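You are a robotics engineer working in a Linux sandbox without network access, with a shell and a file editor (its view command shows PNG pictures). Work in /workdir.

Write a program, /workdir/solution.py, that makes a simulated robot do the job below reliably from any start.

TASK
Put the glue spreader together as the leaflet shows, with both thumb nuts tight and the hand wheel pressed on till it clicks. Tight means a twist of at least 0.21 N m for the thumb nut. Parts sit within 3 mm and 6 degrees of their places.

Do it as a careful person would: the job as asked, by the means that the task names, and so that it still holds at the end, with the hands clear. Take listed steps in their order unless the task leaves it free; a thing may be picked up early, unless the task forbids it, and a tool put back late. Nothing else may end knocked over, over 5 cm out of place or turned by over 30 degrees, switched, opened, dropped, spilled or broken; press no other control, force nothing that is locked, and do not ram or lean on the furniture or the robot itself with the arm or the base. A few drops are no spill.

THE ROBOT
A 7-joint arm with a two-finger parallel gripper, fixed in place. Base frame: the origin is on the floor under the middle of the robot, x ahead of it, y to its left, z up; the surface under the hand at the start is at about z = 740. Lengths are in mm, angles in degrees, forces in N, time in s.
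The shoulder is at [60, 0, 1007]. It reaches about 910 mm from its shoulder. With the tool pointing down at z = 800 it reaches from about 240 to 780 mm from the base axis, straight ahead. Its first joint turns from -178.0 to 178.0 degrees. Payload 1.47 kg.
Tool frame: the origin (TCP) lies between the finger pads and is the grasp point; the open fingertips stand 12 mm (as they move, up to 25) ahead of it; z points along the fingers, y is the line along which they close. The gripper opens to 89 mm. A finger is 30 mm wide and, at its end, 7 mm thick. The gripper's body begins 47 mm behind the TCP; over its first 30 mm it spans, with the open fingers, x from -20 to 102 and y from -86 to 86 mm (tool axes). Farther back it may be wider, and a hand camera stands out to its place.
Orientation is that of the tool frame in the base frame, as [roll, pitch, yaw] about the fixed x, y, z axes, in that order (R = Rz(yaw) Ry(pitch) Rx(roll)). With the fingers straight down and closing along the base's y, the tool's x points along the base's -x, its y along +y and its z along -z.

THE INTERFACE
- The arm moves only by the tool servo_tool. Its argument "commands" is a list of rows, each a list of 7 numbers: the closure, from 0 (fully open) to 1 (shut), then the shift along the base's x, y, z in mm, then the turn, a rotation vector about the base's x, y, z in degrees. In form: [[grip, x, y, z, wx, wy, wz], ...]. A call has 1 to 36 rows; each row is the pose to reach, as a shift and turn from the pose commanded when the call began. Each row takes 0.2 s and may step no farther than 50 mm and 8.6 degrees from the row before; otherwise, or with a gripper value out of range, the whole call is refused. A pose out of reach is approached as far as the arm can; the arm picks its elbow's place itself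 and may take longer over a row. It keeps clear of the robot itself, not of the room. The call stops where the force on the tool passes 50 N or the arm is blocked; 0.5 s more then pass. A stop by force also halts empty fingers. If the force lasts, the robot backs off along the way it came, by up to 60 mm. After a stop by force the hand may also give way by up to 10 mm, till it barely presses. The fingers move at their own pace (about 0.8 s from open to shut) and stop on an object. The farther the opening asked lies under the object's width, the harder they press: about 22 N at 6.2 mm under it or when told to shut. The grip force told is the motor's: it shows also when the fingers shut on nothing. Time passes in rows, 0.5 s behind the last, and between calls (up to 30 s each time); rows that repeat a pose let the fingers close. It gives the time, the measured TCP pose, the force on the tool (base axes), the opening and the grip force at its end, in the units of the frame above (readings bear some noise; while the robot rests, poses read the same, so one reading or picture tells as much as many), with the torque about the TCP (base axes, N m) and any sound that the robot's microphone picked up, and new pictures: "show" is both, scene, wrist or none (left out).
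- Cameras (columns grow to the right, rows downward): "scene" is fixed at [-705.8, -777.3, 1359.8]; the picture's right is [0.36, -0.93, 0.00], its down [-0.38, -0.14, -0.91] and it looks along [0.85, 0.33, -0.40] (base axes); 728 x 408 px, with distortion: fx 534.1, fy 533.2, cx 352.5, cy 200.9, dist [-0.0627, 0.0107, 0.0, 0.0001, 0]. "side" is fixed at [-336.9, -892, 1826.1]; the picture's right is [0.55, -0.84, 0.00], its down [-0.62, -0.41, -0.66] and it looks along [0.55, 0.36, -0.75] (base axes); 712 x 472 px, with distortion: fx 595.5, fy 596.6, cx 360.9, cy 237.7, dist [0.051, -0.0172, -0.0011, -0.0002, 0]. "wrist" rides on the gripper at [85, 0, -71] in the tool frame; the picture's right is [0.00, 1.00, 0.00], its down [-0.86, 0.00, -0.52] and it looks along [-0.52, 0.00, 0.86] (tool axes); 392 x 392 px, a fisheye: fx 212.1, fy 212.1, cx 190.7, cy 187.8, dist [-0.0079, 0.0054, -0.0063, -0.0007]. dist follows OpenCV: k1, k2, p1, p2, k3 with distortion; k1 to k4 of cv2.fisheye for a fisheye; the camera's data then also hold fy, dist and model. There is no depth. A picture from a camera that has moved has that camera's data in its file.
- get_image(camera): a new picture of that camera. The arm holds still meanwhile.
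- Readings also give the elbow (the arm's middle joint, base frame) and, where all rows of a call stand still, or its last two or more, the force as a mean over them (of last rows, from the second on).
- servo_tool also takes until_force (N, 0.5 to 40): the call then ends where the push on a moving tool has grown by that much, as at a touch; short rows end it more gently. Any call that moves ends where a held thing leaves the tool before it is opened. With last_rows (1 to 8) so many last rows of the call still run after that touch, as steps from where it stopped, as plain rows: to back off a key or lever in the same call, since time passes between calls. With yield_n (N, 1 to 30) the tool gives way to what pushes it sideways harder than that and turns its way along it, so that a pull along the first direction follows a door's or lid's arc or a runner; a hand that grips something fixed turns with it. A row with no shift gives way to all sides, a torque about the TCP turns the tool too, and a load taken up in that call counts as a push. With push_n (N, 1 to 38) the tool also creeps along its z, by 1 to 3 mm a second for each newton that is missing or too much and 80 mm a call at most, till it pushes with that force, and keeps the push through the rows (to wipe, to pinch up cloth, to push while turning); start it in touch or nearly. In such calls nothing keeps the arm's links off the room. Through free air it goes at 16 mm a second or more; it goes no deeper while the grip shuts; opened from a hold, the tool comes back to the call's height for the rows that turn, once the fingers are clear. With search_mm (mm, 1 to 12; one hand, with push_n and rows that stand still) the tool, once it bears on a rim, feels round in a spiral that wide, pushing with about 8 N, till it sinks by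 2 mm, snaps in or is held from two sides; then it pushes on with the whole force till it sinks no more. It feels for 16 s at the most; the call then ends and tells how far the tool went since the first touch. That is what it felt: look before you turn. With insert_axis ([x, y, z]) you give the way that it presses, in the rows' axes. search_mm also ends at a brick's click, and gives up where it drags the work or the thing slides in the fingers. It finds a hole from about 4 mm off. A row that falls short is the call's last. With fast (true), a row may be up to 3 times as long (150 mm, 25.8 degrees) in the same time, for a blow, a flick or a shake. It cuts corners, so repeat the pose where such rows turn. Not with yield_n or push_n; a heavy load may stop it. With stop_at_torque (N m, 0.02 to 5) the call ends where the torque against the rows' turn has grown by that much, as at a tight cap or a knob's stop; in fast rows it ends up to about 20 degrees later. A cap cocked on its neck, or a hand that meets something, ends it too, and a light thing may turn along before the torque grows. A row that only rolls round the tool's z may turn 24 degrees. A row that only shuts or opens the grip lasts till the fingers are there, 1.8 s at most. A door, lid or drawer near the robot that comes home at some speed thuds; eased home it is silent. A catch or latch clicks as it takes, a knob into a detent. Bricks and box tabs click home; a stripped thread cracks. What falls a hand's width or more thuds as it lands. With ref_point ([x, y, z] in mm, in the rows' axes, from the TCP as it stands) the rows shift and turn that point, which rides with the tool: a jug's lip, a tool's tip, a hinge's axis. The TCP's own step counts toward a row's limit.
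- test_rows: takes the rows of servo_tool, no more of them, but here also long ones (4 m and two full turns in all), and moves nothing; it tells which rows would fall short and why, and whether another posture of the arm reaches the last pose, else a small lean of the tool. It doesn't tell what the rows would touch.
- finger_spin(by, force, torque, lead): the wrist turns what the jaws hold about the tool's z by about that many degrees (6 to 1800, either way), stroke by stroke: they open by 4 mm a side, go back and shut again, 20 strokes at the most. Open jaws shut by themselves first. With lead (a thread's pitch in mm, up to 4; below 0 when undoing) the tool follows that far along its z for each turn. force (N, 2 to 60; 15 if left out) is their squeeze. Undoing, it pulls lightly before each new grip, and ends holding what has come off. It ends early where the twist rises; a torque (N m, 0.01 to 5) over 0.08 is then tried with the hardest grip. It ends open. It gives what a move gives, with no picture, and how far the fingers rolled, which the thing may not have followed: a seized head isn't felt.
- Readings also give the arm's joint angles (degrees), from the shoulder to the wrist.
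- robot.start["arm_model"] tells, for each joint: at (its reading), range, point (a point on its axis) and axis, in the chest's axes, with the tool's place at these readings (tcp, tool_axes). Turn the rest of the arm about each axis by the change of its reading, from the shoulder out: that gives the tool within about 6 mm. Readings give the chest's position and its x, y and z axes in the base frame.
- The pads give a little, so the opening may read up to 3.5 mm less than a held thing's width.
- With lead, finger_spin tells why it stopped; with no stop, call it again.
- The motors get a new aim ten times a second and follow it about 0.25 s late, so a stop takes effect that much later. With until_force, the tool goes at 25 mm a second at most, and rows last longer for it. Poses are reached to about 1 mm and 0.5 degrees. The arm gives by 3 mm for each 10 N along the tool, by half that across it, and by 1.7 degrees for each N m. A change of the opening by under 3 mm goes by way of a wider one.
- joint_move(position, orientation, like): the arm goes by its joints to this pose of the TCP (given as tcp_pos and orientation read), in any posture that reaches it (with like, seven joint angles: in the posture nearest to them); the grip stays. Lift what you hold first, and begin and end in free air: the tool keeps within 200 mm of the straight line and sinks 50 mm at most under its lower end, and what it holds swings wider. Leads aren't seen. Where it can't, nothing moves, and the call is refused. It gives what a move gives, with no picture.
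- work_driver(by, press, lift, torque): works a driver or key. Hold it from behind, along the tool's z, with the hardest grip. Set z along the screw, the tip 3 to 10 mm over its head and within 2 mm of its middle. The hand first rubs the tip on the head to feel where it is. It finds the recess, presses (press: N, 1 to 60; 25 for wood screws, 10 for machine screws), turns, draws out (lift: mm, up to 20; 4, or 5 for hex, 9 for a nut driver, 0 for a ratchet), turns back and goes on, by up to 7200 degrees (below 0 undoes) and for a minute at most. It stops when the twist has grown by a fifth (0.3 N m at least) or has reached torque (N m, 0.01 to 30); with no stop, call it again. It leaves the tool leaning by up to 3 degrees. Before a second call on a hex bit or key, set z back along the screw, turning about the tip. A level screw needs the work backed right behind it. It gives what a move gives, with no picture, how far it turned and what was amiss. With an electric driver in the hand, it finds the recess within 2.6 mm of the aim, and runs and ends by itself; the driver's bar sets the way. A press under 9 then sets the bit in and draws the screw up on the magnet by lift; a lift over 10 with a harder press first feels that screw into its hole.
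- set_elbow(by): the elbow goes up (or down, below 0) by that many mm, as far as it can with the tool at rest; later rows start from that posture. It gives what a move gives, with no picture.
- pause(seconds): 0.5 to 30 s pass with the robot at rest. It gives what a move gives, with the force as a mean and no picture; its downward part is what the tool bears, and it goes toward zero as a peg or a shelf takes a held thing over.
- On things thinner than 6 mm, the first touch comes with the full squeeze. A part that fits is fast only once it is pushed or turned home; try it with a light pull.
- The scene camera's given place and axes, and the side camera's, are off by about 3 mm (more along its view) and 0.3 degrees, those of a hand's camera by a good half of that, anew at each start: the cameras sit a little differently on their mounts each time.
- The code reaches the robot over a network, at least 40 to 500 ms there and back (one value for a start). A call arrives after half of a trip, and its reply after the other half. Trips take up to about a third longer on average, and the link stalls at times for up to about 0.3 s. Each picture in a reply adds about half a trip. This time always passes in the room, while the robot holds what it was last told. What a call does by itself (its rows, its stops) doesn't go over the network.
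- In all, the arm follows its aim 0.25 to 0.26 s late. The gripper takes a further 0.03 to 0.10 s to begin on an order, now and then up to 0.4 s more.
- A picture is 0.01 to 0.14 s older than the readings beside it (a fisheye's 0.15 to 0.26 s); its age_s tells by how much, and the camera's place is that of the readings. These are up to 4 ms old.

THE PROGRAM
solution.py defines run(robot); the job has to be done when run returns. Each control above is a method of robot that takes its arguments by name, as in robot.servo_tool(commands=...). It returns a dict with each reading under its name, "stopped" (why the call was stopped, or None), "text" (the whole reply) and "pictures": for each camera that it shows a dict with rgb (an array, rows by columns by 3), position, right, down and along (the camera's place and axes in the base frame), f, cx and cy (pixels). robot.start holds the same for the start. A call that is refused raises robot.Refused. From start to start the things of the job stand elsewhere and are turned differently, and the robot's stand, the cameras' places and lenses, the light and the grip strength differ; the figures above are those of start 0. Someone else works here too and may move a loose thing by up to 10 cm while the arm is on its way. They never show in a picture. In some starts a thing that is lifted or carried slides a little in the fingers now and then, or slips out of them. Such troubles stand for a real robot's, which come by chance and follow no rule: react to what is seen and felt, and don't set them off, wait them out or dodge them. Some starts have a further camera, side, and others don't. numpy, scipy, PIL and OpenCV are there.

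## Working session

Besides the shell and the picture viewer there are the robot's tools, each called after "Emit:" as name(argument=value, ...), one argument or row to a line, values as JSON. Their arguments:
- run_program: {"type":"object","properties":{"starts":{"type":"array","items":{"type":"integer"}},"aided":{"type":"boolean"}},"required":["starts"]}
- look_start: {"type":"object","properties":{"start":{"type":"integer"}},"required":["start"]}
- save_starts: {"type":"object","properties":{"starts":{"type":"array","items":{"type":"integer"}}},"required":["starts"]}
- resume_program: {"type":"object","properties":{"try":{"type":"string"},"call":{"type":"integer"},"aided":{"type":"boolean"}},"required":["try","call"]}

Start 0 reads:
t: 0.0
tcp_pos: [424.4, -120.9, 1078.8]
orientation: [180.0, 0.1, 180.0]
contact_force: [-1.0, -0.2, 0.5]
ft_torque: [0.0, 0.01, 0.01]
width: 88.5
grip_force: 0.1
joint angles: [-97.7, -42.9, 54.2, 114.8, 33.7, 93.1, 129.7]
elbow: [125.3, 168.5, 1244.6]
chest position: [0.0, 0.1, 1007.1]
chest axes: [[1.0, 0.0004, 0.0], [-0.0004, 1.0, 0.0], [0.0, 0.0, 1.0]]
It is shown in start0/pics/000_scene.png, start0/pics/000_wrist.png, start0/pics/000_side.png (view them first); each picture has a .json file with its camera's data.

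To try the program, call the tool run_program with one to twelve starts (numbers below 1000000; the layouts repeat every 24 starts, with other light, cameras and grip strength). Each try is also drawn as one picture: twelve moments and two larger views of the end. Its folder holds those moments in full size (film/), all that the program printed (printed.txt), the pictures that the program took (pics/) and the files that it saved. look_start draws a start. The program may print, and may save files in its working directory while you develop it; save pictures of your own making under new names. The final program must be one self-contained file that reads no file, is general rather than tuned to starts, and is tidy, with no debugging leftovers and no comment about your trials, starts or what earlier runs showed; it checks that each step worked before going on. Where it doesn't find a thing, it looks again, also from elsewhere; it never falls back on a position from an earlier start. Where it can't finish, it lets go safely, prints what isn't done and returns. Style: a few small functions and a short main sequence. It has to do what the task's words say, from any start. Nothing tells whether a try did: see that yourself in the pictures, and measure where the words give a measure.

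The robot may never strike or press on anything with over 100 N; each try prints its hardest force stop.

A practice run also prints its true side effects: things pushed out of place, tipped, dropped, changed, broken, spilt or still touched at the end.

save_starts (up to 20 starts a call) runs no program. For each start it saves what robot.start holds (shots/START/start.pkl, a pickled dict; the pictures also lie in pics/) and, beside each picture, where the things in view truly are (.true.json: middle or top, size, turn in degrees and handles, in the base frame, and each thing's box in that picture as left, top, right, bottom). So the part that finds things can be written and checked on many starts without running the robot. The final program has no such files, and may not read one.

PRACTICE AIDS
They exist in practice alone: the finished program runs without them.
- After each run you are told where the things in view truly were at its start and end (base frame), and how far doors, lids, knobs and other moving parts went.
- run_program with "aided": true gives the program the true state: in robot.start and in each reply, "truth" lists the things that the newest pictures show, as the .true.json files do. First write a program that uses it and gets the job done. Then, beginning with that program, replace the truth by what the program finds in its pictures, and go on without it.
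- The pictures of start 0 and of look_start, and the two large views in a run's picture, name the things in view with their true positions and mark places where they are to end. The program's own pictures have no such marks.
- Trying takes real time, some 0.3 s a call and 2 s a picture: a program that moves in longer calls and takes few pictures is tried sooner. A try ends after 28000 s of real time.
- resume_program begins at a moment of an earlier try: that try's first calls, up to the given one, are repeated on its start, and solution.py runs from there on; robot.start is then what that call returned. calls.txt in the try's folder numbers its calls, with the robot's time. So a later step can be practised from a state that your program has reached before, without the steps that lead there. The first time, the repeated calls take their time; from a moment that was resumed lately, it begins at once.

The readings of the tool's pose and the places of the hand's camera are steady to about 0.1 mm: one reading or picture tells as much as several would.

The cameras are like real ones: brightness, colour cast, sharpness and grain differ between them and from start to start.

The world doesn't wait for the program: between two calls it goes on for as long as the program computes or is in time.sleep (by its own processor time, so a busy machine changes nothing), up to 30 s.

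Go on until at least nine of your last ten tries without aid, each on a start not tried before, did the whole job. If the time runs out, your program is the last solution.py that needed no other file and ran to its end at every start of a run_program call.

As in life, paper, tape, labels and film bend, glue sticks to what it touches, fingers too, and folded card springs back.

```bash
cd /workdir; ls -laR . | head -50; cat start0/pics/*.json; nproc; free -g
```

```text
.:
total 16
drwxr-xr-x  4 agent agent 4096 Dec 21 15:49 .
drwxr-xr-x 22 root  root  4096 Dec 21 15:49 ..
drwxr-xr-x  2 agent agent 4096 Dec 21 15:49 pics
drwxr-xr-x  3 agent agent 4096 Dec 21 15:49 start0

./pics:
total 8
drwxr-xr-x 2 agent agent 4096 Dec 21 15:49 .
drwxr-xr-x 4 agent agent 4096 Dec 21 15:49 ..

./start0:
total 12
drwxr-xr-x 3 agent agent 4096 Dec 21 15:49 .
drwxr-xr-x 4 agent agent 4096 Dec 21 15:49 ..
drwxr-xr-x 2 agent agent 4096 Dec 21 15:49 pics

./start0/pics:
total 1100
drwxr-xr-x 2 agent agent   4096 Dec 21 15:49 .
drwxr-xr-x 3 agent agent   4096 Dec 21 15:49 ..
-rw-r--r-- 1 agent agent    273 Jan  1  1970 000_scene.json
-rw-r--r-- 1 agent agent 423795 Jan  1  1970 000_scene.png
-rw-r--r-- 1 agent agent    276 Jan  1  1970 000_side.json
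-rw-r--r-- 1 agent agent 462524 Jan  1  1970 000_side.png
-rw-r--r-- 1 agent agent    269 Jan  1  1970 000_wrist.json
-rw-r--r-- 1 agent agent 213144 Jan  1  1970 000_wrist.png
{"position": [-705.8, -777.3, 1359.8], "right": [0.3563, -0.9344, 0.0], "down": [-0.3782, -0.1443, -0.9144], "along": [0.8544, 0.3258, -0.4048], "f": 534.1, "cx": 352.5, "cy": 200.9, "fy": 533.2, "dist": [-0.0627, 0.0107, 0.0, 0.0001, 0], "model": "radial", "age_s": 0.095}{"position": [-336.9, -892.0, 1826.1], "right": [0.5492, -0.8357, 0.0], "down": [-0.6248, -0.4107, -0.664], "along": [0.5549, 0.3647, -0.7477], "f": 595.5, "cx": 360.9, "cy": 237.7, "fy": 596.6, "dist": [0.051, -0.0172, -0.0011, -0.0002, 0], "model": "radial", "age_s": 0.101}{"position": [339.4, -121.1, 1149.4], "right": [0.0, 1.0, 0.0002], "down": [0.8553, -0.0002, 0.5182], "along": [0.5182, 0.0002, -0.8553], "f": 212.1, "cx": 190.7, "cy": 187.8, "fy": 212.1, "dist": [-0.0079, 0.0054, -0.0063, -0.0007], "model": "fisheye", "age_s": 0.165}2
               total        used        free      shared  buff/cache   available
Mem:               3           0           3           0           0           3
Swap:              0           0           0
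```

View /workdir/start0/pics/000_scene.png

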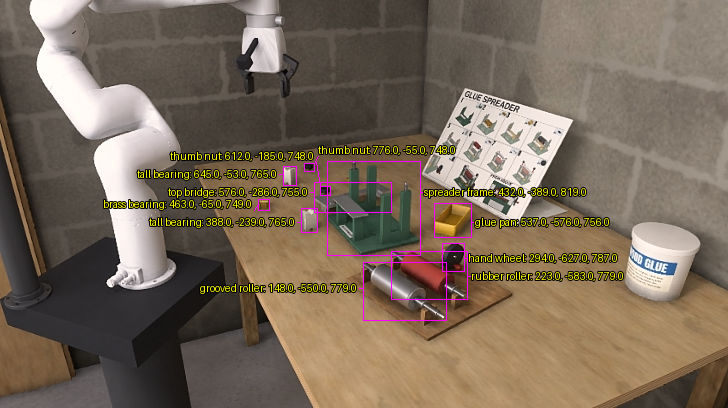

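View /workdir/start0/pics/000_wrist.png

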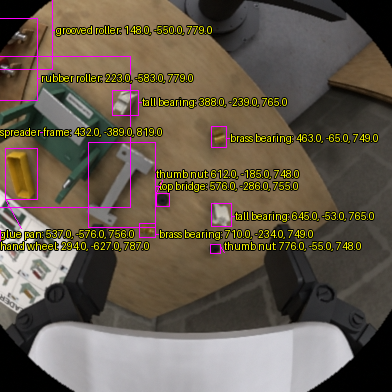

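View /workdir/start0/pics/000_side.png

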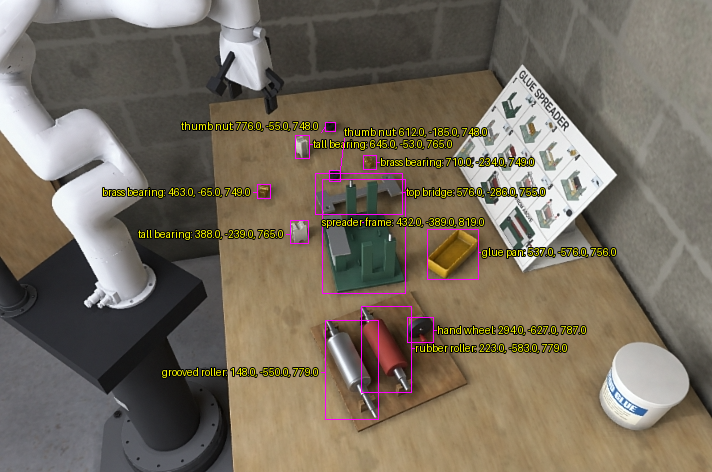

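Emit:
save_starts(
  starts=[0,1,2,3,4,5,6,7,8,9,10,11],
)

```text
shots/0: start.pkl, pics/000_scene.true.json, pics/000_wrist.true.json, pics/000_side.true.json
shots/1: start.pkl, pics/000_scene.true.json, pics/000_wrist.true.json, pics/000_side.true.json
shots/2: start.pkl, pics/000_scene.true.json, pics/000_wrist.true.json, pics/000_side.true.json
shots/3: start.pkl, pics/000_scene.true.json, pics/000_wrist.true.json, pics/000_side.true.json
shots/4: start.pkl, pics/000_scene.true.json, pics/000_wrist.true.json, pics/000_side.true.json
shots/5: start.pkl, pics/000_scene.true.json, pics/000_wrist.true.json, pics/000_side.true.json
shots/6: start.pkl, pics/000_scene.true.json, pics/000_wrist.true.json, pics/000_side.true.json
shots/7: start.pkl, pics/000_scene.true.json, pics/000_wrist.true.json, pics/000_side.true.json
shots/8: start.pkl, pics/000_scene.true.json, pics/000_wrist.true.json, pics/000_side.true.json
shots/9: start.pkl, pics/000_scene.true.json, pics/000_wrist.true.json, pics/000_side.true.json
shots/10: start.pkl, pics/000_scene.true.json, pics/000_wrist.true.json, pics/000_side.true.json
shots/11: start.pkl, pics/000_scene.true.json, pics/000_wrist.true.json, pics/000_side.true.json
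```

```bash
cd /workdir; ls -R shots | head -40; cat shots/0/pics/*scene.true.json; python3 -c "
import pickle
d=pickle.load(open('shots/0/start.pkl','rb'))
for k,v in d.items():
    if k!='pictures': print(k,v)
print({k:{a:(b if a!='rgb' else b.shape) for a,b in v.items()} for k,v in d['pictures'].items()})
"; python3 -V; pip list 2>/dev/null
```

```text
shots:
0
1
10
11
2
3
4
5
6
7
8
9

shots/0:
pics
start.pkl

shots/0/pics:
000_scene.json
000_scene.png
000_scene.true.json
000_side.json
000_side.png
000_side.true.json
000_wrist.json
000_wrist.png
000_wrist.true.json

shots/1:
pics
start.pkl

shots/1/pics:
000_scene.json
000_scene.png
000_scene.true.json
000_side.json
000_side.png
000_side.true.json
{"time_s": 0.0, "things": [{"name": "spreader frame", "centre": [432.0, -389.0, 819.0], "size": [216.0, 158.0, 158.0], "yaw": -135.0, "tilt": 0, "foot_top_z": [740.0, 897.0], "box": [327, 161, 420, 255]}, {"name": "glue pan", "centre": [537.0, -576.0, 756.0], "size": [126.0, 58.0, 32.0], "yaw": 172.0, "tilt": 0, "foot_top_z": [740.0, 772.0], "box": [434, 203, 471, 237]}, {"name": "brass bearing", "centre": [710.0, -234.0, 749.0], "size": [21.0, 34.0, 18.0], "yaw": -27.0, "tilt": 0, "foot_top_z": [740.0, 758.0]}, {"name": "tall bearing", "centre": [645.0, -53.0, 765.0], "size": [21.0, 34.0, 50.0], "yaw": -22.0, "tilt": 0, "foot_top_z": [740.0, 790.0], "box": [283, 166, 296, 185]}, {"name": "brass bearing", "centre": [463.0, -65.0, 749.0], "size": [21.0, 34.0, 18.0], "yaw": 110.0, "tilt": 0, "foot_top_z": [740.0, 758.0], "box": [258, 199, 269, 210]}, {"name": "tall bearing", "centre": [388.0, -239.0, 765.0], "size": [21.0, 34.0, 50.0], "yaw": 58.0, "tilt": 0, "foot_top_z": [740.0, 790.0], "box": [301, 208, 317, 232]}, {"name": "grooved roller", "centre": [148.0, -550.0, 779.0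], "size": [48.0, 48.0, 232.0], "yaw": 148.0, "tilt": 90, "foot_top_z": [751.0, 806.0], "box": [363, 262, 446, 320]}, {"name": "rubber roller", "centre": [223.0, -583.0, 779.0], "size": [48.0, 48.0, 208.0], "yaw": 148.0, "tilt": 90, "foot_top_z": [751.0, 806.0], "box": [391, 251, 467, 299]}, {"name": "top bridge", "centre": [576.0, -286.0, 755.0], "size": [210.0, 74.0, 30.0], "yaw": 143.0, "tilt": 0, "foot_top_z": [740.0, 770.0], "box": [314, 182, 391, 212]}, {"name": "thumb nut", "centre": [612.0, -185.0, 748.0], "size": [30.0, 30.0, 17.0], "yaw": 114.0, "tilt": 0, "foot_top_z": [740.0, 757.0], "box": [320, 186, 330, 195]}, {"name": "thumb nut", "centre": [776.0, -55.0, 748.0], "size": [30.0, 30.0, 17.0], "yaw": -146.0, "tilt": 0, "foot_top_z": [740.0, 757.0], "box": [304, 163, 314, 171]}, {"name": "hand wheel", "centre": [294.0, -627.0, 787.0], "size": [56.0, 56.0, 34.0], "yaw": 75.0, "tilt": 90, "foot_top_z": [759.0, 815.0], "box": [442, 243, 464, 271]}]}stopped None
text t: 0.0
tcp_pos: [424.4, -120.9, 1078.8]
orientation: [180.0, 0.1, 180.0]
contact_force: [-1.0, -0.2, 0.5]
ft_torque: [0.0, 0.01, 0.01]
width: 88.5
grip_force: 0.1
joint angles: [-97.7, -42.9, 54.2, 114.8, 33.7, 93.1, 129.7]
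elbow: [125.3, 168.5, 1244.6]
chest position: [0.0, 0.1, 1007.1]
chest axes: [[1.0, 0.0004, 0.0], [-0.0004, 1.0, 0.0], [0.0, 0.0, 1.0]]
t 0.0
tcp_pos [424.4, -120.9, 1078.8]
orientation [180.0, 0.1, 180.0]
contact_force [-1.0, -0.2, 0.5]
ft_torque [0.0, 0.01, 0.01]
width 88.5
grip_force 0.1
joint angles [-97.7, -42.9, 54.2, 114.8, 33.7, 93.1, 129.7]
elbow [125.3, 168.5, 1244.6]
chest position [0.0, 0.1, 1007.1]
chest axes [[1.0, 0.0004, 0.0], [-0.0004, 1.0, 0.0], [0.0, 0.0, 1.0]]
arm_model {'at': [-97.72, -42.95, 54.18, 114.82, 33.69, 93.09, 129.74], 'range': [[-175.0, 175.0], [-116.0, 118.0], [-175.0, 175.0], [-3.0, 181.0], [-175.0, 175.0], [-95.0, 178.0], [-175.0, 175.0]], 'point': [[60.0, 0.0, 0.0], [60.0, 0.0, 0.0], [86.8, 197.8, 214.5], [126.0, 169.8, 235.4], [375.4, -62.9, 318.6], [375.4, -62.9, 318.6], [424.2, -121.3, 221.6]], 'axis': [[0.0, 0.0, 1.0], [0.9909, -0.1344, 0.0], [0.0916, 0.6751, 0.732], [0.6597, 0.5095, -0.5525], [0.6387, -0.7676, 0.0546], [0.7686, 0.6397, 0.0018], [0.0018, 0.0006, -1.0]], 'slides': [False, False, False, False, False, False, False], 'tcp': [424.5, -121.2, 71.8], 'tool_axes': [[-1.0, -0.0005, -0.0018], [-0.0005, 1.0, 0.0006], [0.0018, 0.0006, -1.0]]}
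{'scene': {'position': array([-705.8, -777.3, 1359.8]), 'right': array([ 0.3563, -0.9344,  0.    ]), 'down': array([-0.3782, -0.1443, -0.9144]), 'along': array([ 0.8544,  0.3258, -0.4048]), 'f': 534.1, 'cx': 352.5, 'cy': 200.9, 'fy': 533.2, 'dist': array([-0.0627,  0.0107,  0.    ,  0.0001,  0.    ]), 'model': 'radial', 'age_s': 0.095, 'rgb': (408, 728, 3)}, 'wrist': {'position': array([ 339.4, -121.1, 1149.4]), 'right': array([0.e+00, 1.e+00, 2.e-04]), 'down': array([ 8.553e-01, -2.000e-04,  5.182e-01]), 'along': array([ 5.182e-01,  2.000e-04, -8.553e-01]), 'f': 212.1, 'cx': 190.7, 'cy': 187.8, 'fy': 212.1, 'dist': array([-0.0079,  0.0054, -0.0063, -0.0007]), 'model': 'fisheye', 'age_s': 0.165, 'rgb': (392, 392, 3)}, 'side': {'position': array([-336.9, -892. , 1826.1]), 'right': array([ 0.5492, -0.8357,  0.    ]), 'down': array([-0.6248, -0.4107, -0.664 ]), 'along': array([ 0.5549,  0.3647, -0.7477]), 'f': 595.5, 'cx': 360.9, 'cy': 237.7, 'fy': 596.6, 'dist': array([ 0.051 , -0.0172, -0.0011, -0.0002,  0.    ]), 'model': 'radial', 'age_s': 0.101, 'rgb': (472, 712, 3)}}
Python 3.13.15
```

Emit:
save_starts(
  starts=[12,13,14,15,16,17,18,19,20,21,22,23],
)

```text
shots/12: start.pkl, pics/000_scene.true.json, pics/000_wrist.true.json, pics/000_side.true.json
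shots/13: start.pkl, pics/000_scene.true.json, pics/000_wrist.true.json, pics/000_side.true.json
shots/14: start.pkl, pics/000_scene.true.json, pics/000_wrist.true.json, pics/000_side.true.json
shots/15: start.pkl, pics/000_scene.true.json, pics/000_wrist.true.json, pics/000_side.true.json
shots/16: start.pkl, pics/000_scene.true.json, pics/000_wrist.true.json, pics/000_side.true.json
shots/17: start.pkl, pics/000_scene.true.json, pics/000_wrist.true.json, pics/000_side.true.json
shots/18: start.pkl, pics/000_scene.true.json, pics/000_wrist.true.json, pics/000_side.true.json
shots/19: start.pkl, pics/000_scene.true.json, pics/000_wrist.true.json, pics/000_side.true.json
shots/20: start.pkl, pics/000_scene.true.json, pics/000_wrist.true.json, pics/000_side.true.json
shots/21: start.pkl, pics/000_scene.true.json, pics/000_wrist.true.json, pics/000_side.true.json
shots/22: start.pkl, pics/000_scene.true.json, pics/000_wrist.true.json, pics/000_side.true.json
shots/23: start.pkl, pics/000_scene.true.json, pics/000_wrist.true.json, pics/000_side.true.json
```

```bash
cd /workdir; mkdir -p dev; cat > dev/mont.py <<'E'
import sys, numpy as np
from PIL import Image, ImageDraw
def mont(files, cols, out, scale=1, labels=None):
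    ims=[Image.open(f).convert('RGB') if isinstance(f,str) else Image.fromarray(f) for f in files]
    ims=[i.resize((int(i.width*scale),int(i.height*scale)),Image.LANCZOS) for i in ims]
    w=max(i.width for i in ims);h=max(i.height for i in ims)
    rows=(len(ims)+cols-1)//cols
    M=Image.new('RGB',(w*cols,h*rows))
    for k,i in enumerate(ims):
        M.paste(i,((k%cols)*w,(k//cols)*h))
        ImageDraw.Draw(M).text(((k%cols)*w+3,(k//cols)*h+3),str(labels[k] if labels else k),fill=(255,255,0))
    M.save(out)
if __name__=='__main__':
    mont(sys.argv[4:],int(sys.argv[2]),sys.argv[1],float(sys.argv[3]),labels=[f.split('/')[-1] for f in sys.argv[4:]])
E
python3 dev/mont.py dev/m.png 3 0.9 $(for i in 0 1 2 3 4 5 6 7 8 9 10 11; do echo shots/$i/pics/000_scene.png; done)
python3 - <<'E'
import json,glob,pickle
for s in range(12):
    d=pickle.load(open(f'shots/{s}/start.pkl','rb'))
    print(s,d['tcp_pos'],d['orientation'],d['chest position'],d['joint angles'],{k:(v['rgb'].shape,v['position'].tolist(),v['f']) for k,v in d['pictures'].items()})
    T={}
    for f in glob.glob(f'shots/{s}/pics/*scene.true.json'):
        for t in json.load(open(f))['things']:
            print('   ',t['name'],t['centre'],t['size'],t['yaw'],t['tilt'])
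E
```

```text
0 [424.4, -120.9, 1078.8] [180.0, 0.1, 180.0] [0.0, 0.1, 1007.1] [-97.7, -42.9, 54.2, 114.8, 33.7, 93.1, 129.7] {'scene': ((408, 728, 3), [-705.8, -777.3, 1359.8], 534.1), 'wrist': ((392, 392, 3), [339.4, -121.1, 1149.4], 212.1), 'side': ((472, 712, 3), [-336.9, -892.0, 1826.1], 595.5)}
    spreader frame [432.0, -389.0, 819.0] [216.0, 158.0, 158.0] -135.0 0
    glue pan [537.0, -576.0, 756.0] [126.0, 58.0, 32.0] 172.0 0
    brass bearing [710.0, -234.0, 749.0] [21.0, 34.0, 18.0] -27.0 0
    tall bearing [645.0, -53.0, 765.0] [21.0, 34.0, 50.0] -22.0 0
    brass bearing [463.0, -65.0, 749.0] [21.0, 34.0, 18.0] 110.0 0
    tall bearing [388.0, -239.0, 765.0] [21.0, 34.0, 50.0] 58.0 0
    grooved roller [148.0, -550.0, 779.0] [48.0, 48.0, 232.0] 148.0 90
    rubber roller [223.0, -583.0, 779.0] [48.0, 48.0, 208.0] 148.0 90
    top bridge [576.0, -286.0, 755.0] [210.0, 74.0, 30.0] 143.0 0
    thumb nut [612.0, -185.0, 748.0] [30.0, 30.0, 17.0] 114.0 0
    thumb nut [776.0, -55.0, 748.0] [30.0, 30.0, 17.0] -146.0 0
    hand wheel [294.0, -627.0, 787.0] [56.0, 56.0, 34.0] 75.0 90
1 [163.3, 339.1, 1003.3] [180.0, 0.1, -180.0] [-0.0, 0.0, 1007.2] [73.0, -23.7, 0.2, 134.0, 0.0, 69.7, -106.9] {'scene': ((408, 728, 3), [766.6, -628.6, 1200.1], 498.6), 'wrist': ((392, 392, 3), [77.8, 339.0, 1073.9], 212.1), 'side': ((472, 712, 3), [925.8, -589.4, 1858.2], 585.8)}
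    spreader frame [576.0, 243.0, 819.0] [216.0, 158.0, 158.0] 30.0 0
    glue pan [271.0, 388.0, 756.0] [126.0, 58.0, 32.0] 106.0 0
    brass bearing [352.0, 279.0, 749.0] [21.0, 34.0, 18.0] -76.0 0
    tall bearing [316.0, 605.0, 765.0] [21.0, 34.0, 50.0] 156.0 0
    brass bearing [466.0, 346.0, 749.0] [21.0, 34.0, 18.0] -160.0 0
    tall bearing [369.0, 449.0, 765.0] [21.0, 34.0, 50.0] -85.0 0
    grooved roller [725.0, -43.0, 779.0] [48.0, 48.0, 232.0] -136.0 90
    rubber roller [774.0, 22.0, 779.0] [48.0, 48.0, 208.0] -136.0 90
    top bridge [617.0, 580.0, 755.0] [210.0, 74.0, 30.0] -158.0 0
    thumb nut [428.0, 528.0, 748.0] [30.0, 30.0, 17.0] -152.0 0
    thumb nut [390.0, 700.0, 748.0] [30.0, 30.0, 17.0] 51.0 0
    hand wheel [833.0, 81.0, 787.0] [56.0, 56.0, 34.0] 152.0 90
2 [341.9, 129.3, 1111.2] [180.0, 0.0, 180.0] [-0.0, -0.0, 1007.0] [64.2, -36.9, -26.1, 121.6, -15.3, 92.3, -137.8] {'scene': ((408, 728, 3), [87.9, -956.9, 1320.1], 459.8), 'wrist': ((392, 392, 3), [256.8, 129.3, 1182.0], 212.1), 'side': ((472, 712, 3), [-232.9, -1161.6, 2129.6], 628.0)}
    spreader frame [564.0, -241.0, 819.0] [216.0, 158.0, 158.0] 179.0 0
    glue pan [516.0, -66.0, 756.0] [126.0, 58.0, 32.0] -93.0 0
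    brass bearing [387.0, 275.0, 749.0] [21.0, 34.0, 18.0] 3.0 0
    tall bearing [735.0, -20.0, 765.0] [21.0, 34.0, 50.0] 109.0 0
    brass bearing [348.0, -16.0, 749.0] [21.0, 34.0, 18.0] -180.0 0
    tall bearing [358.0, -253.0, 765.0] [21.0, 34.0, 50.0] 16.0 0
    grooved roller [438.0, -508.0, 779.0] [48.0, 48.0, 232.0] 147.0 90
    rubber roller [512.0, -542.0, 779.0] [48.0, 48.0, 208.0] 147.0 90
    top bridge [632.0, 93.0, 755.0] [210.0, 74.0, 30.0] -81.0 0
    thumb nut [405.0, -155.0, 748.0] [30.0, 30.0, 17.0] -175.0 0
    thumb nut [300.0, 33.0, 748.0] [30.0, 30.0, 17.0] -143.0 0
    hand wheel [583.0, -587.0, 787.0] [56.0, 56.0, 34.0] 75.0 90
3 [377.6, 104.0, 1092.5] [-180.0, 0.0, -180.0] [0.0, -0.1, 1007.0] [68.4, -36.5, -34.9, 121.6, -19.9, 89.7, -140.7] {'scene': ((408, 728, 3), [29.4, -1024.0, 1407.8], 534.1), 'wrist': ((392, 392, 3), [292.6, 104.0, 1163.2], 212.1), 'side': ((472, 712, 3), [90.9, -1185.7, 1995.9], 628.0)}
    spreader frame [669.0, 71.0, 819.0] [216.0, 158.0, 158.0] -76.0 0
    glue pan [445.0, 257.0, 756.0] [126.0, 58.0, 32.0] -6.0 0
    brass bearing [469.0, 61.0, 749.0] [21.0, 34.0, 18.0] -73.0 0
    tall bearing [464.0, 376.0, 765.0] [21.0, 34.0, 50.0] 51.0 0
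    brass bearing [493.0, 153.0, 749.0] [21.0, 34.0, 18.0] 57.0 0
    tall bearing [523.0, 428.0, 765.0] [21.0, 34.0, 50.0] 176.0 0
    grooved roller [602.0, -211.0, 779.0] [48.0, 48.0, 232.0] 176.0 90
    rubber roller [683.0, -204.0, 779.0] [48.0, 48.0, 208.0] 176.0 90
    top bridge [764.0, 422.0, 755.0] [210.0, 74.0, 30.0] -120.0 0
    thumb nut [602.0, 352.0, 748.0] [30.0, 30.0, 17.0] 154.0 0
    thumb nut [386.0, 345.0, 748.0] [30.0, 30.0, 17.0] 133.0 0
    hand wheel [767.0, -208.0, 787.0] [56.0, 56.0, 34.0] 104.0 90
4 [391.6, -13.6, 1106.8] [180.0, 0.0, -180.0] [0.1, -0.1, 1006.8] [80.4, -55.6, -45.2, 116.7, -37.4, 105.4, -140.7] {'scene': ((408, 728, 3), [-6.5, -1133.5, 1259.4], 534.1), 'wrist': ((392, 392, 3), [306.5, -13.4, 1177.7], 212.1), 'side': ((472, 712, 3), [-49.1, 616.3, 1476.4], 550.4)}
    spreader frame [403.0, 42.0, 819.0] [216.0, 158.0, 158.0] -178.0 0
    glue pan [391.0, 420.0, 756.0] [126.0, 58.0, 32.0] -91.0 0
    brass bearing [401.0, 214.0, 749.0] [21.0, 34.0, 18.0] 92.0 0
    tall bearing [634.0, 142.0, 765.0] [21.0, 34.0, 50.0] -130.0 0
    brass bearing [611.0, 343.0, 749.0] [21.0, 34.0, 18.0] 81.0 0
    tall bearing [645.0, 219.0, 765.0] [21.0, 34.0, 50.0] 124.0 0
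    grooved roller [415.0, -297.0, 779.0] [48.0, 48.0, 232.0] -147.0 90
    rubber roller [475.0, -243.0, 779.0] [48.0, 48.0, 208.0] -147.0 90
    top bridge [774.0, 303.0, 755.0] [210.0, 74.0, 30.0] -97.0 0
    thumb nut [609.0, 412.0, 748.0] [30.0, 30.0, 17.0] -26.0 0
    thumb nut [533.0, 405.0, 748.0] [30.0, 30.0, 17.0] 56.0 0
    hand wheel [545.0, -196.0, 787.0] [56.0, 56.0, 34.0] 141.0 90
    draining rack [478.0, -241.0, 771.0] [250.0, 240.0, 62.0] -57.0 0
5 [359.6, 291.5, 1102.9] [179.9, 0.1, 180.0] [-0.1, 0.0, 1006.9] [41.3, -11.5, 2.6, 106.8, 0.5, 84.5, -136.2] {'scene': ((408, 728, 3), [-152.3, -574.4, 1093.5], 534.1), 'wrist': ((392, 392, 3), [274.4, 291.6, 1173.8], 212.1), 'side': ((472, 712, 3), [164.3, -464.9, 1639.2], 463.0)}
    spreader frame [437.0, 89.0, 819.0] [216.0, 158.0, 158.0] 101.0 0
    glue pan [698.0, 72.0, 756.0] [126.0, 58.0, 32.0] 134.0 0
    brass bearing [514.0, 413.0, 749.0] [21.0, 34.0, 18.0] 25.0 0
    tall bearing [610.0, 271.0, 765.0] [21.0, 34.0, 50.0] -109.0 0
    brass bearing [456.0, 413.0, 749.0] [21.0, 34.0, 18.0] -43.0 0
    tall bearing [475.0, 336.0, 765.0] [21.0, 34.0, 50.0] -176.0 0
    grooved roller [524.0, -209.0, 779.0] [48.0, 48.0, 232.0] 167.0 90
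    rubber roller [604.0, -215.0, 779.0] [48.0, 48.0, 208.0] 167.0 90
    top bridge [747.0, 436.0, 755.0] [210.0, 74.0, 30.0] 29.0 0
    thumb nut [589.0, 547.0, 748.0] [30.0, 30.0, 17.0] 153.0 0
    thumb nut [418.0, 529.0, 748.0] [30.0, 30.0, 17.0] 18.0 0
    hand wheel [686.0, -233.0, 787.0] [56.0, 56.0, 34.0] 94.0 90
6 [387.9, -56.2, 1050.1] [-180.0, 0.0, 180.0] [-0.2, -0.0, 1006.9] [62.6, -52.2, -47.2, 127.3, -35.4, 93.2, -153.1] {'scene': ((408, 728, 3), [-15.4, -1013.9, 1470.1], 534.1), 'wrist': ((392, 392, 3), [302.8, -56.3, 1121.0], 212.1), 'side': ((472, 712, 3), [4.7, 718.6, 1602.7], 449.0)}
    spreader frame [548.0, 109.0, 819.0] [216.0, 158.0, 158.0] 2.0 0
    glue pan [323.0, 290.0, 756.0] [126.0, 58.0, 32.0] -48.0 0
    brass bearing [375.0, 514.0, 749.0] [21.0, 34.0, 18.0] 98.0 0
    tall bearing [808.0, 300.0, 765.0] [21.0, 34.0, 50.0] 94.0 0
    brass bearing [505.0, 295.0, 749.0] [21.0, 34.0, 18.0] -52.0 0
    tall bearing [440.0, 509.0, 765.0] [21.0, 34.0, 50.0] -52.0 0
    grooved roller [587.0, -214.0, 779.0] [48.0, 48.0, 232.0] -147.0 90
    rubber roller [647.0, -161.0, 779.0] [48.0, 48.0, 208.0] -147.0 90
    top bridge [568.0, 407.0, 755.0] [210.0, 74.0, 30.0] -173.0 0
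    thumb nut [407.0, 577.0, 748.0] [30.0, 30.0, 17.0] 109.0 0
    thumb nut [645.0, 558.0, 748.0] [30.0, 30.0, 17.0] 125.0 0
    hand wheel [718.0, -115.0, 787.0] [56.0, 56.0, 34.0] 140.0 90
    draining rack [651.0, -159.0, 771.0] [250.0, 240.0, 62.0] -57.0 0
7 [364.8, 389.8, 1079.1] [180.0, 0.0, -180.0] [-0.1, -0.0, 1006.9] [51.2, 3.3, 0.8, 94.7, -0.1, 82.1, -128.0] {'scene': ((408, 728, 3), [97.8, -724.3, 1156.1], 534.1), 'wrist': ((392, 392, 3), [279.9, 390.1, 1150.1], 212.1), 'side': ((472, 712, 3), [401.8, -983.9, 1640.2], 628.0)}
    spreader frame [394.0, 114.0, 819.0] [216.0, 158.0, 158.0] -16.0 0
    glue pan [651.0, 152.0, 756.0] [126.0, 58.0, 32.0] -168.0 0
    brass bearing [559.0, 566.0, 749.0] [21.0, 34.0, 18.0] -164.0 0
    tall bearing [391.0, 256.0, 765.0] [21.0, 34.0, 50.0] 116.0 0
    brass bearing [709.0, 538.0, 749.0] [21.0, 34.0, 18.0] -118.0 0
    tall bearing [381.0, 350.0, 765.0] [21.0, 34.0, 50.0] 13.0 0
    grooved roller [506.0, -210.0, 779.0] [48.0, 48.0, 232.0] 154.0 90
    rubber roller [584.0, -233.0, 779.0] [48.0, 48.0, 208.0] 154.0 90
    top bridge [760.0, 403.0, 755.0] [210.0, 74.0, 30.0] 177.0 0
    thumb nut [458.0, 258.0, 748.0] [30.0, 30.0, 17.0] 111.0 0
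    thumb nut [497.0, 411.0, 748.0] [30.0, 30.0, 17.0] -63.0 0
    hand wheel [660.0, -269.0, 787.0] [56.0, 56.0, 34.0] 82.0 90
8 [436.9, 41.2, 1038.9] [180.0, 0.0, 180.0] [0.1, -0.1, 1007.0] [82.5, -43.8, -55.2, 122.2, -34.7, 87.2, -141.7] {'scene': ((408, 728, 3), [90.7, -828.3, 1088.8], 534.1), 'wrist': ((392, 392, 3), [351.8, 41.0, 1109.6], 212.1), 'side': ((472, 712, 3), [179.6, -969.9, 1715.5], 628.0)}
    spreader frame [680.0, 36.0, 819.0] [216.0, 158.0, 158.0] -5.0 0
    glue pan [710.0, 198.0, 756.0] [126.0, 58.0, 32.0] -173.0 0
    brass bearing [253.0, 234.0, 749.0] [21.0, 34.0, 18.0] -69.0 0
    tall bearing [326.0, 350.0, 765.0] [21.0, 34.0, 50.0] 37.0 0
    brass bearing [517.0, 454.0, 749.0] [21.0, 34.0, 18.0] -132.0 0
    tall bearing [524.0, 173.0, 765.0] [21.0, 34.0, 50.0] 45.0 0
    grooved roller [450.0, -263.0, 779.0] [48.0, 48.0, 232.0] -173.0 90
    rubber roller [528.0, -242.0, 779.0] [48.0, 48.0, 208.0] -173.0 90
    top bridge [620.0, 392.0, 755.0] [210.0, 74.0, 30.0] -83.0 0
    thumb nut [608.0, 235.0, 748.0] [30.0, 30.0, 17.0] 139.0 0
    thumb nut [414.0, 419.0, 748.0] [30.0, 30.0, 17.0] 104.0 0
    hand wheel [612.0, -231.0, 787.0] [56.0, 56.0, 34.0] 114.0 90
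    draining rack [532.0, -241.0, 771.0] [250.0, 240.0, 62.0] -83.0 0
9 [383.3, 81.1, 1054.7] [-180.0, 0.0, 180.0] [-0.1, 0.1, 1007.1] [67.8, -39.7, -38.6, 128.1, -23.6, 85.3, -141.8] {'scene': ((408, 728, 3), [118.1, -892.6, 1303.4], 472.8), 'wrist': ((392, 392, 3), [298.1, 81.2, 1125.5], 212.1), 'side': ((472, 712, 3), [200.1, -524.4, 1775.6], 431.9)}
    spreader frame [544.0, -18.0, 819.0] [216.0, 158.0, 158.0] -92.0 0
    glue pan [729.0, -92.0, 756.0] [126.0, 58.0, 32.0] 152.0 0
    brass bearing [288.0, 103.0, 749.0] [21.0, 34.0, 18.0] -48.0 0
    tall bearing [337.0, 312.0, 765.0] [21.0, 34.0, 50.0] -49.0 0
    brass bearing [653.0, 168.0, 749.0] [21.0, 34.0, 18.0] -83.0 0
    tall bearing [366.0, 109.0, 765.0] [21.0, 34.0, 50.0] 61.0 0
    grooved roller [365.0, -352.0, 779.0] [48.0, 48.0, 232.0] -158.0 90
    rubber roller [434.0, -310.0, 779.0] [48.0, 48.0, 208.0] -158.0 90
    top bridge [677.0, 382.0, 755.0] [210.0, 74.0, 30.0] 156.0 0
    thumb nut [716.0, 207.0, 748.0] [30.0, 30.0, 17.0] -113.0 0
    thumb nut [407.0, 172.0, 748.0] [30.0, 30.0, 17.0] -144.0 0
    hand wheel [512.0, -278.0, 787.0] [56.0, 56.0, 34.0] 130.0 90
10 [335.9, 402.0, 1036.8] [-180.0, 0.0, 180.0] [-0.0, 0.0, 1007.0] [54.5, 1.7, 1.1, 103.5, 0.0, 74.9, -124.4] {'scene': ((408, 728, 3), [62.0, -736.4, 1336.1], 520.2), 'wrist': ((392, 392, 3), [251.0, 402.2, 1107.7], 212.1), 'side': ((472, 712, 3), [38.0, -1303.7, 1927.3], 628.0)}
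    spreader frame [430.0, 133.0, 819.0] [216.0, 158.0, 158.0] -116.0 0
    glue pan [782.0, 18.0, 756.0] [126.0, 58.0, 32.0] 71.0 0
    brass bearing [544.0, 355.0, 749.0] [21.0, 34.0, 18.0] 127.0 0
    tall bearing [443.0, 355.0, 765.0] [21.0, 34.0, 50.0] -110.0 0
    brass bearing [764.0, 283.0, 749.0] [21.0, 34.0, 18.0] 139.0 0
    tall bearing [613.0, -12.0, 765.0] [21.0, 34.0, 50.0] -11.0 0
    grooved roller [438.0, -223.0, 779.0] [48.0, 48.0, 232.0] -171.0 90
    rubber roller [515.0, -198.0, 779.0] [48.0, 48.0, 208.0] -171.0 90
    top bridge [765.0, 411.0, 755.0] [210.0, 74.0, 30.0] -162.0 0
    thumb nut [679.0, 156.0, 748.0] [30.0, 30.0, 17.0] 170.0 0
    thumb nut [641.0, 248.0, 748.0] [30.0, 30.0, 17.0] -129.0 0
    hand wheel [598.0, -184.0, 787.0] [56.0, 56.0, 34.0] 117.0 90
11 [377.7, 104.3, 1110.8] [-180.0, 0.0, 180.0] [-0.0, -0.1, 1006.9] [68.1, -35.4, -33.9, 118.2, -18.9, 92.2, -141.4] {'scene': ((408, 728, 3), [538.2, -827.3, 1178.2], 486.2), 'wrist': ((392, 392, 3), [292.4, 104.2, 1181.6], 212.1), 'side': ((472, 712, 3), [57.2, -545.5, 1455.5], 597.9)}
    spreader frame [484.0, 79.0, 819.0] [216.0, 158.0, 158.0] -106.0 0
    glue pan [863.0, 81.0, 756.0] [126.0, 58.0, 32.0] -70.0 0
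    brass bearing [434.0, 410.0, 749.0] [21.0, 34.0, 18.0] -85.0 0
    tall bearing [387.0, 281.0, 765.0] [21.0, 34.0, 50.0] 38.0 0
    brass bearing [623.0, 570.0, 749.0] [21.0, 34.0, 18.0] -22.0 0
    tall bearing [566.0, 260.0, 765.0] [21.0, 34.0, 50.0] 115.0 0
    grooved roller [580.0, -249.0, 779.0] [48.0, 48.0, 232.0] -172.0 90
    rubber roller [657.0, -226.0, 779.0] [48.0, 48.0, 208.0] -172.0 90
    top bridge [719.0, 155.0, 755.0] [210.0, 74.0, 30.0] 106.0 0
    thumb nut [621.0, 319.0, 748.0] [30.0, 30.0, 17.0] -88.0 0
    thumb nut [589.0, 496.0, 748.0] [30.0, 30.0, 17.0] 51.0 0
    hand wheel [740.0, -214.0, 787.0] [56.0, 56.0, 34.0] 115.0 90
```

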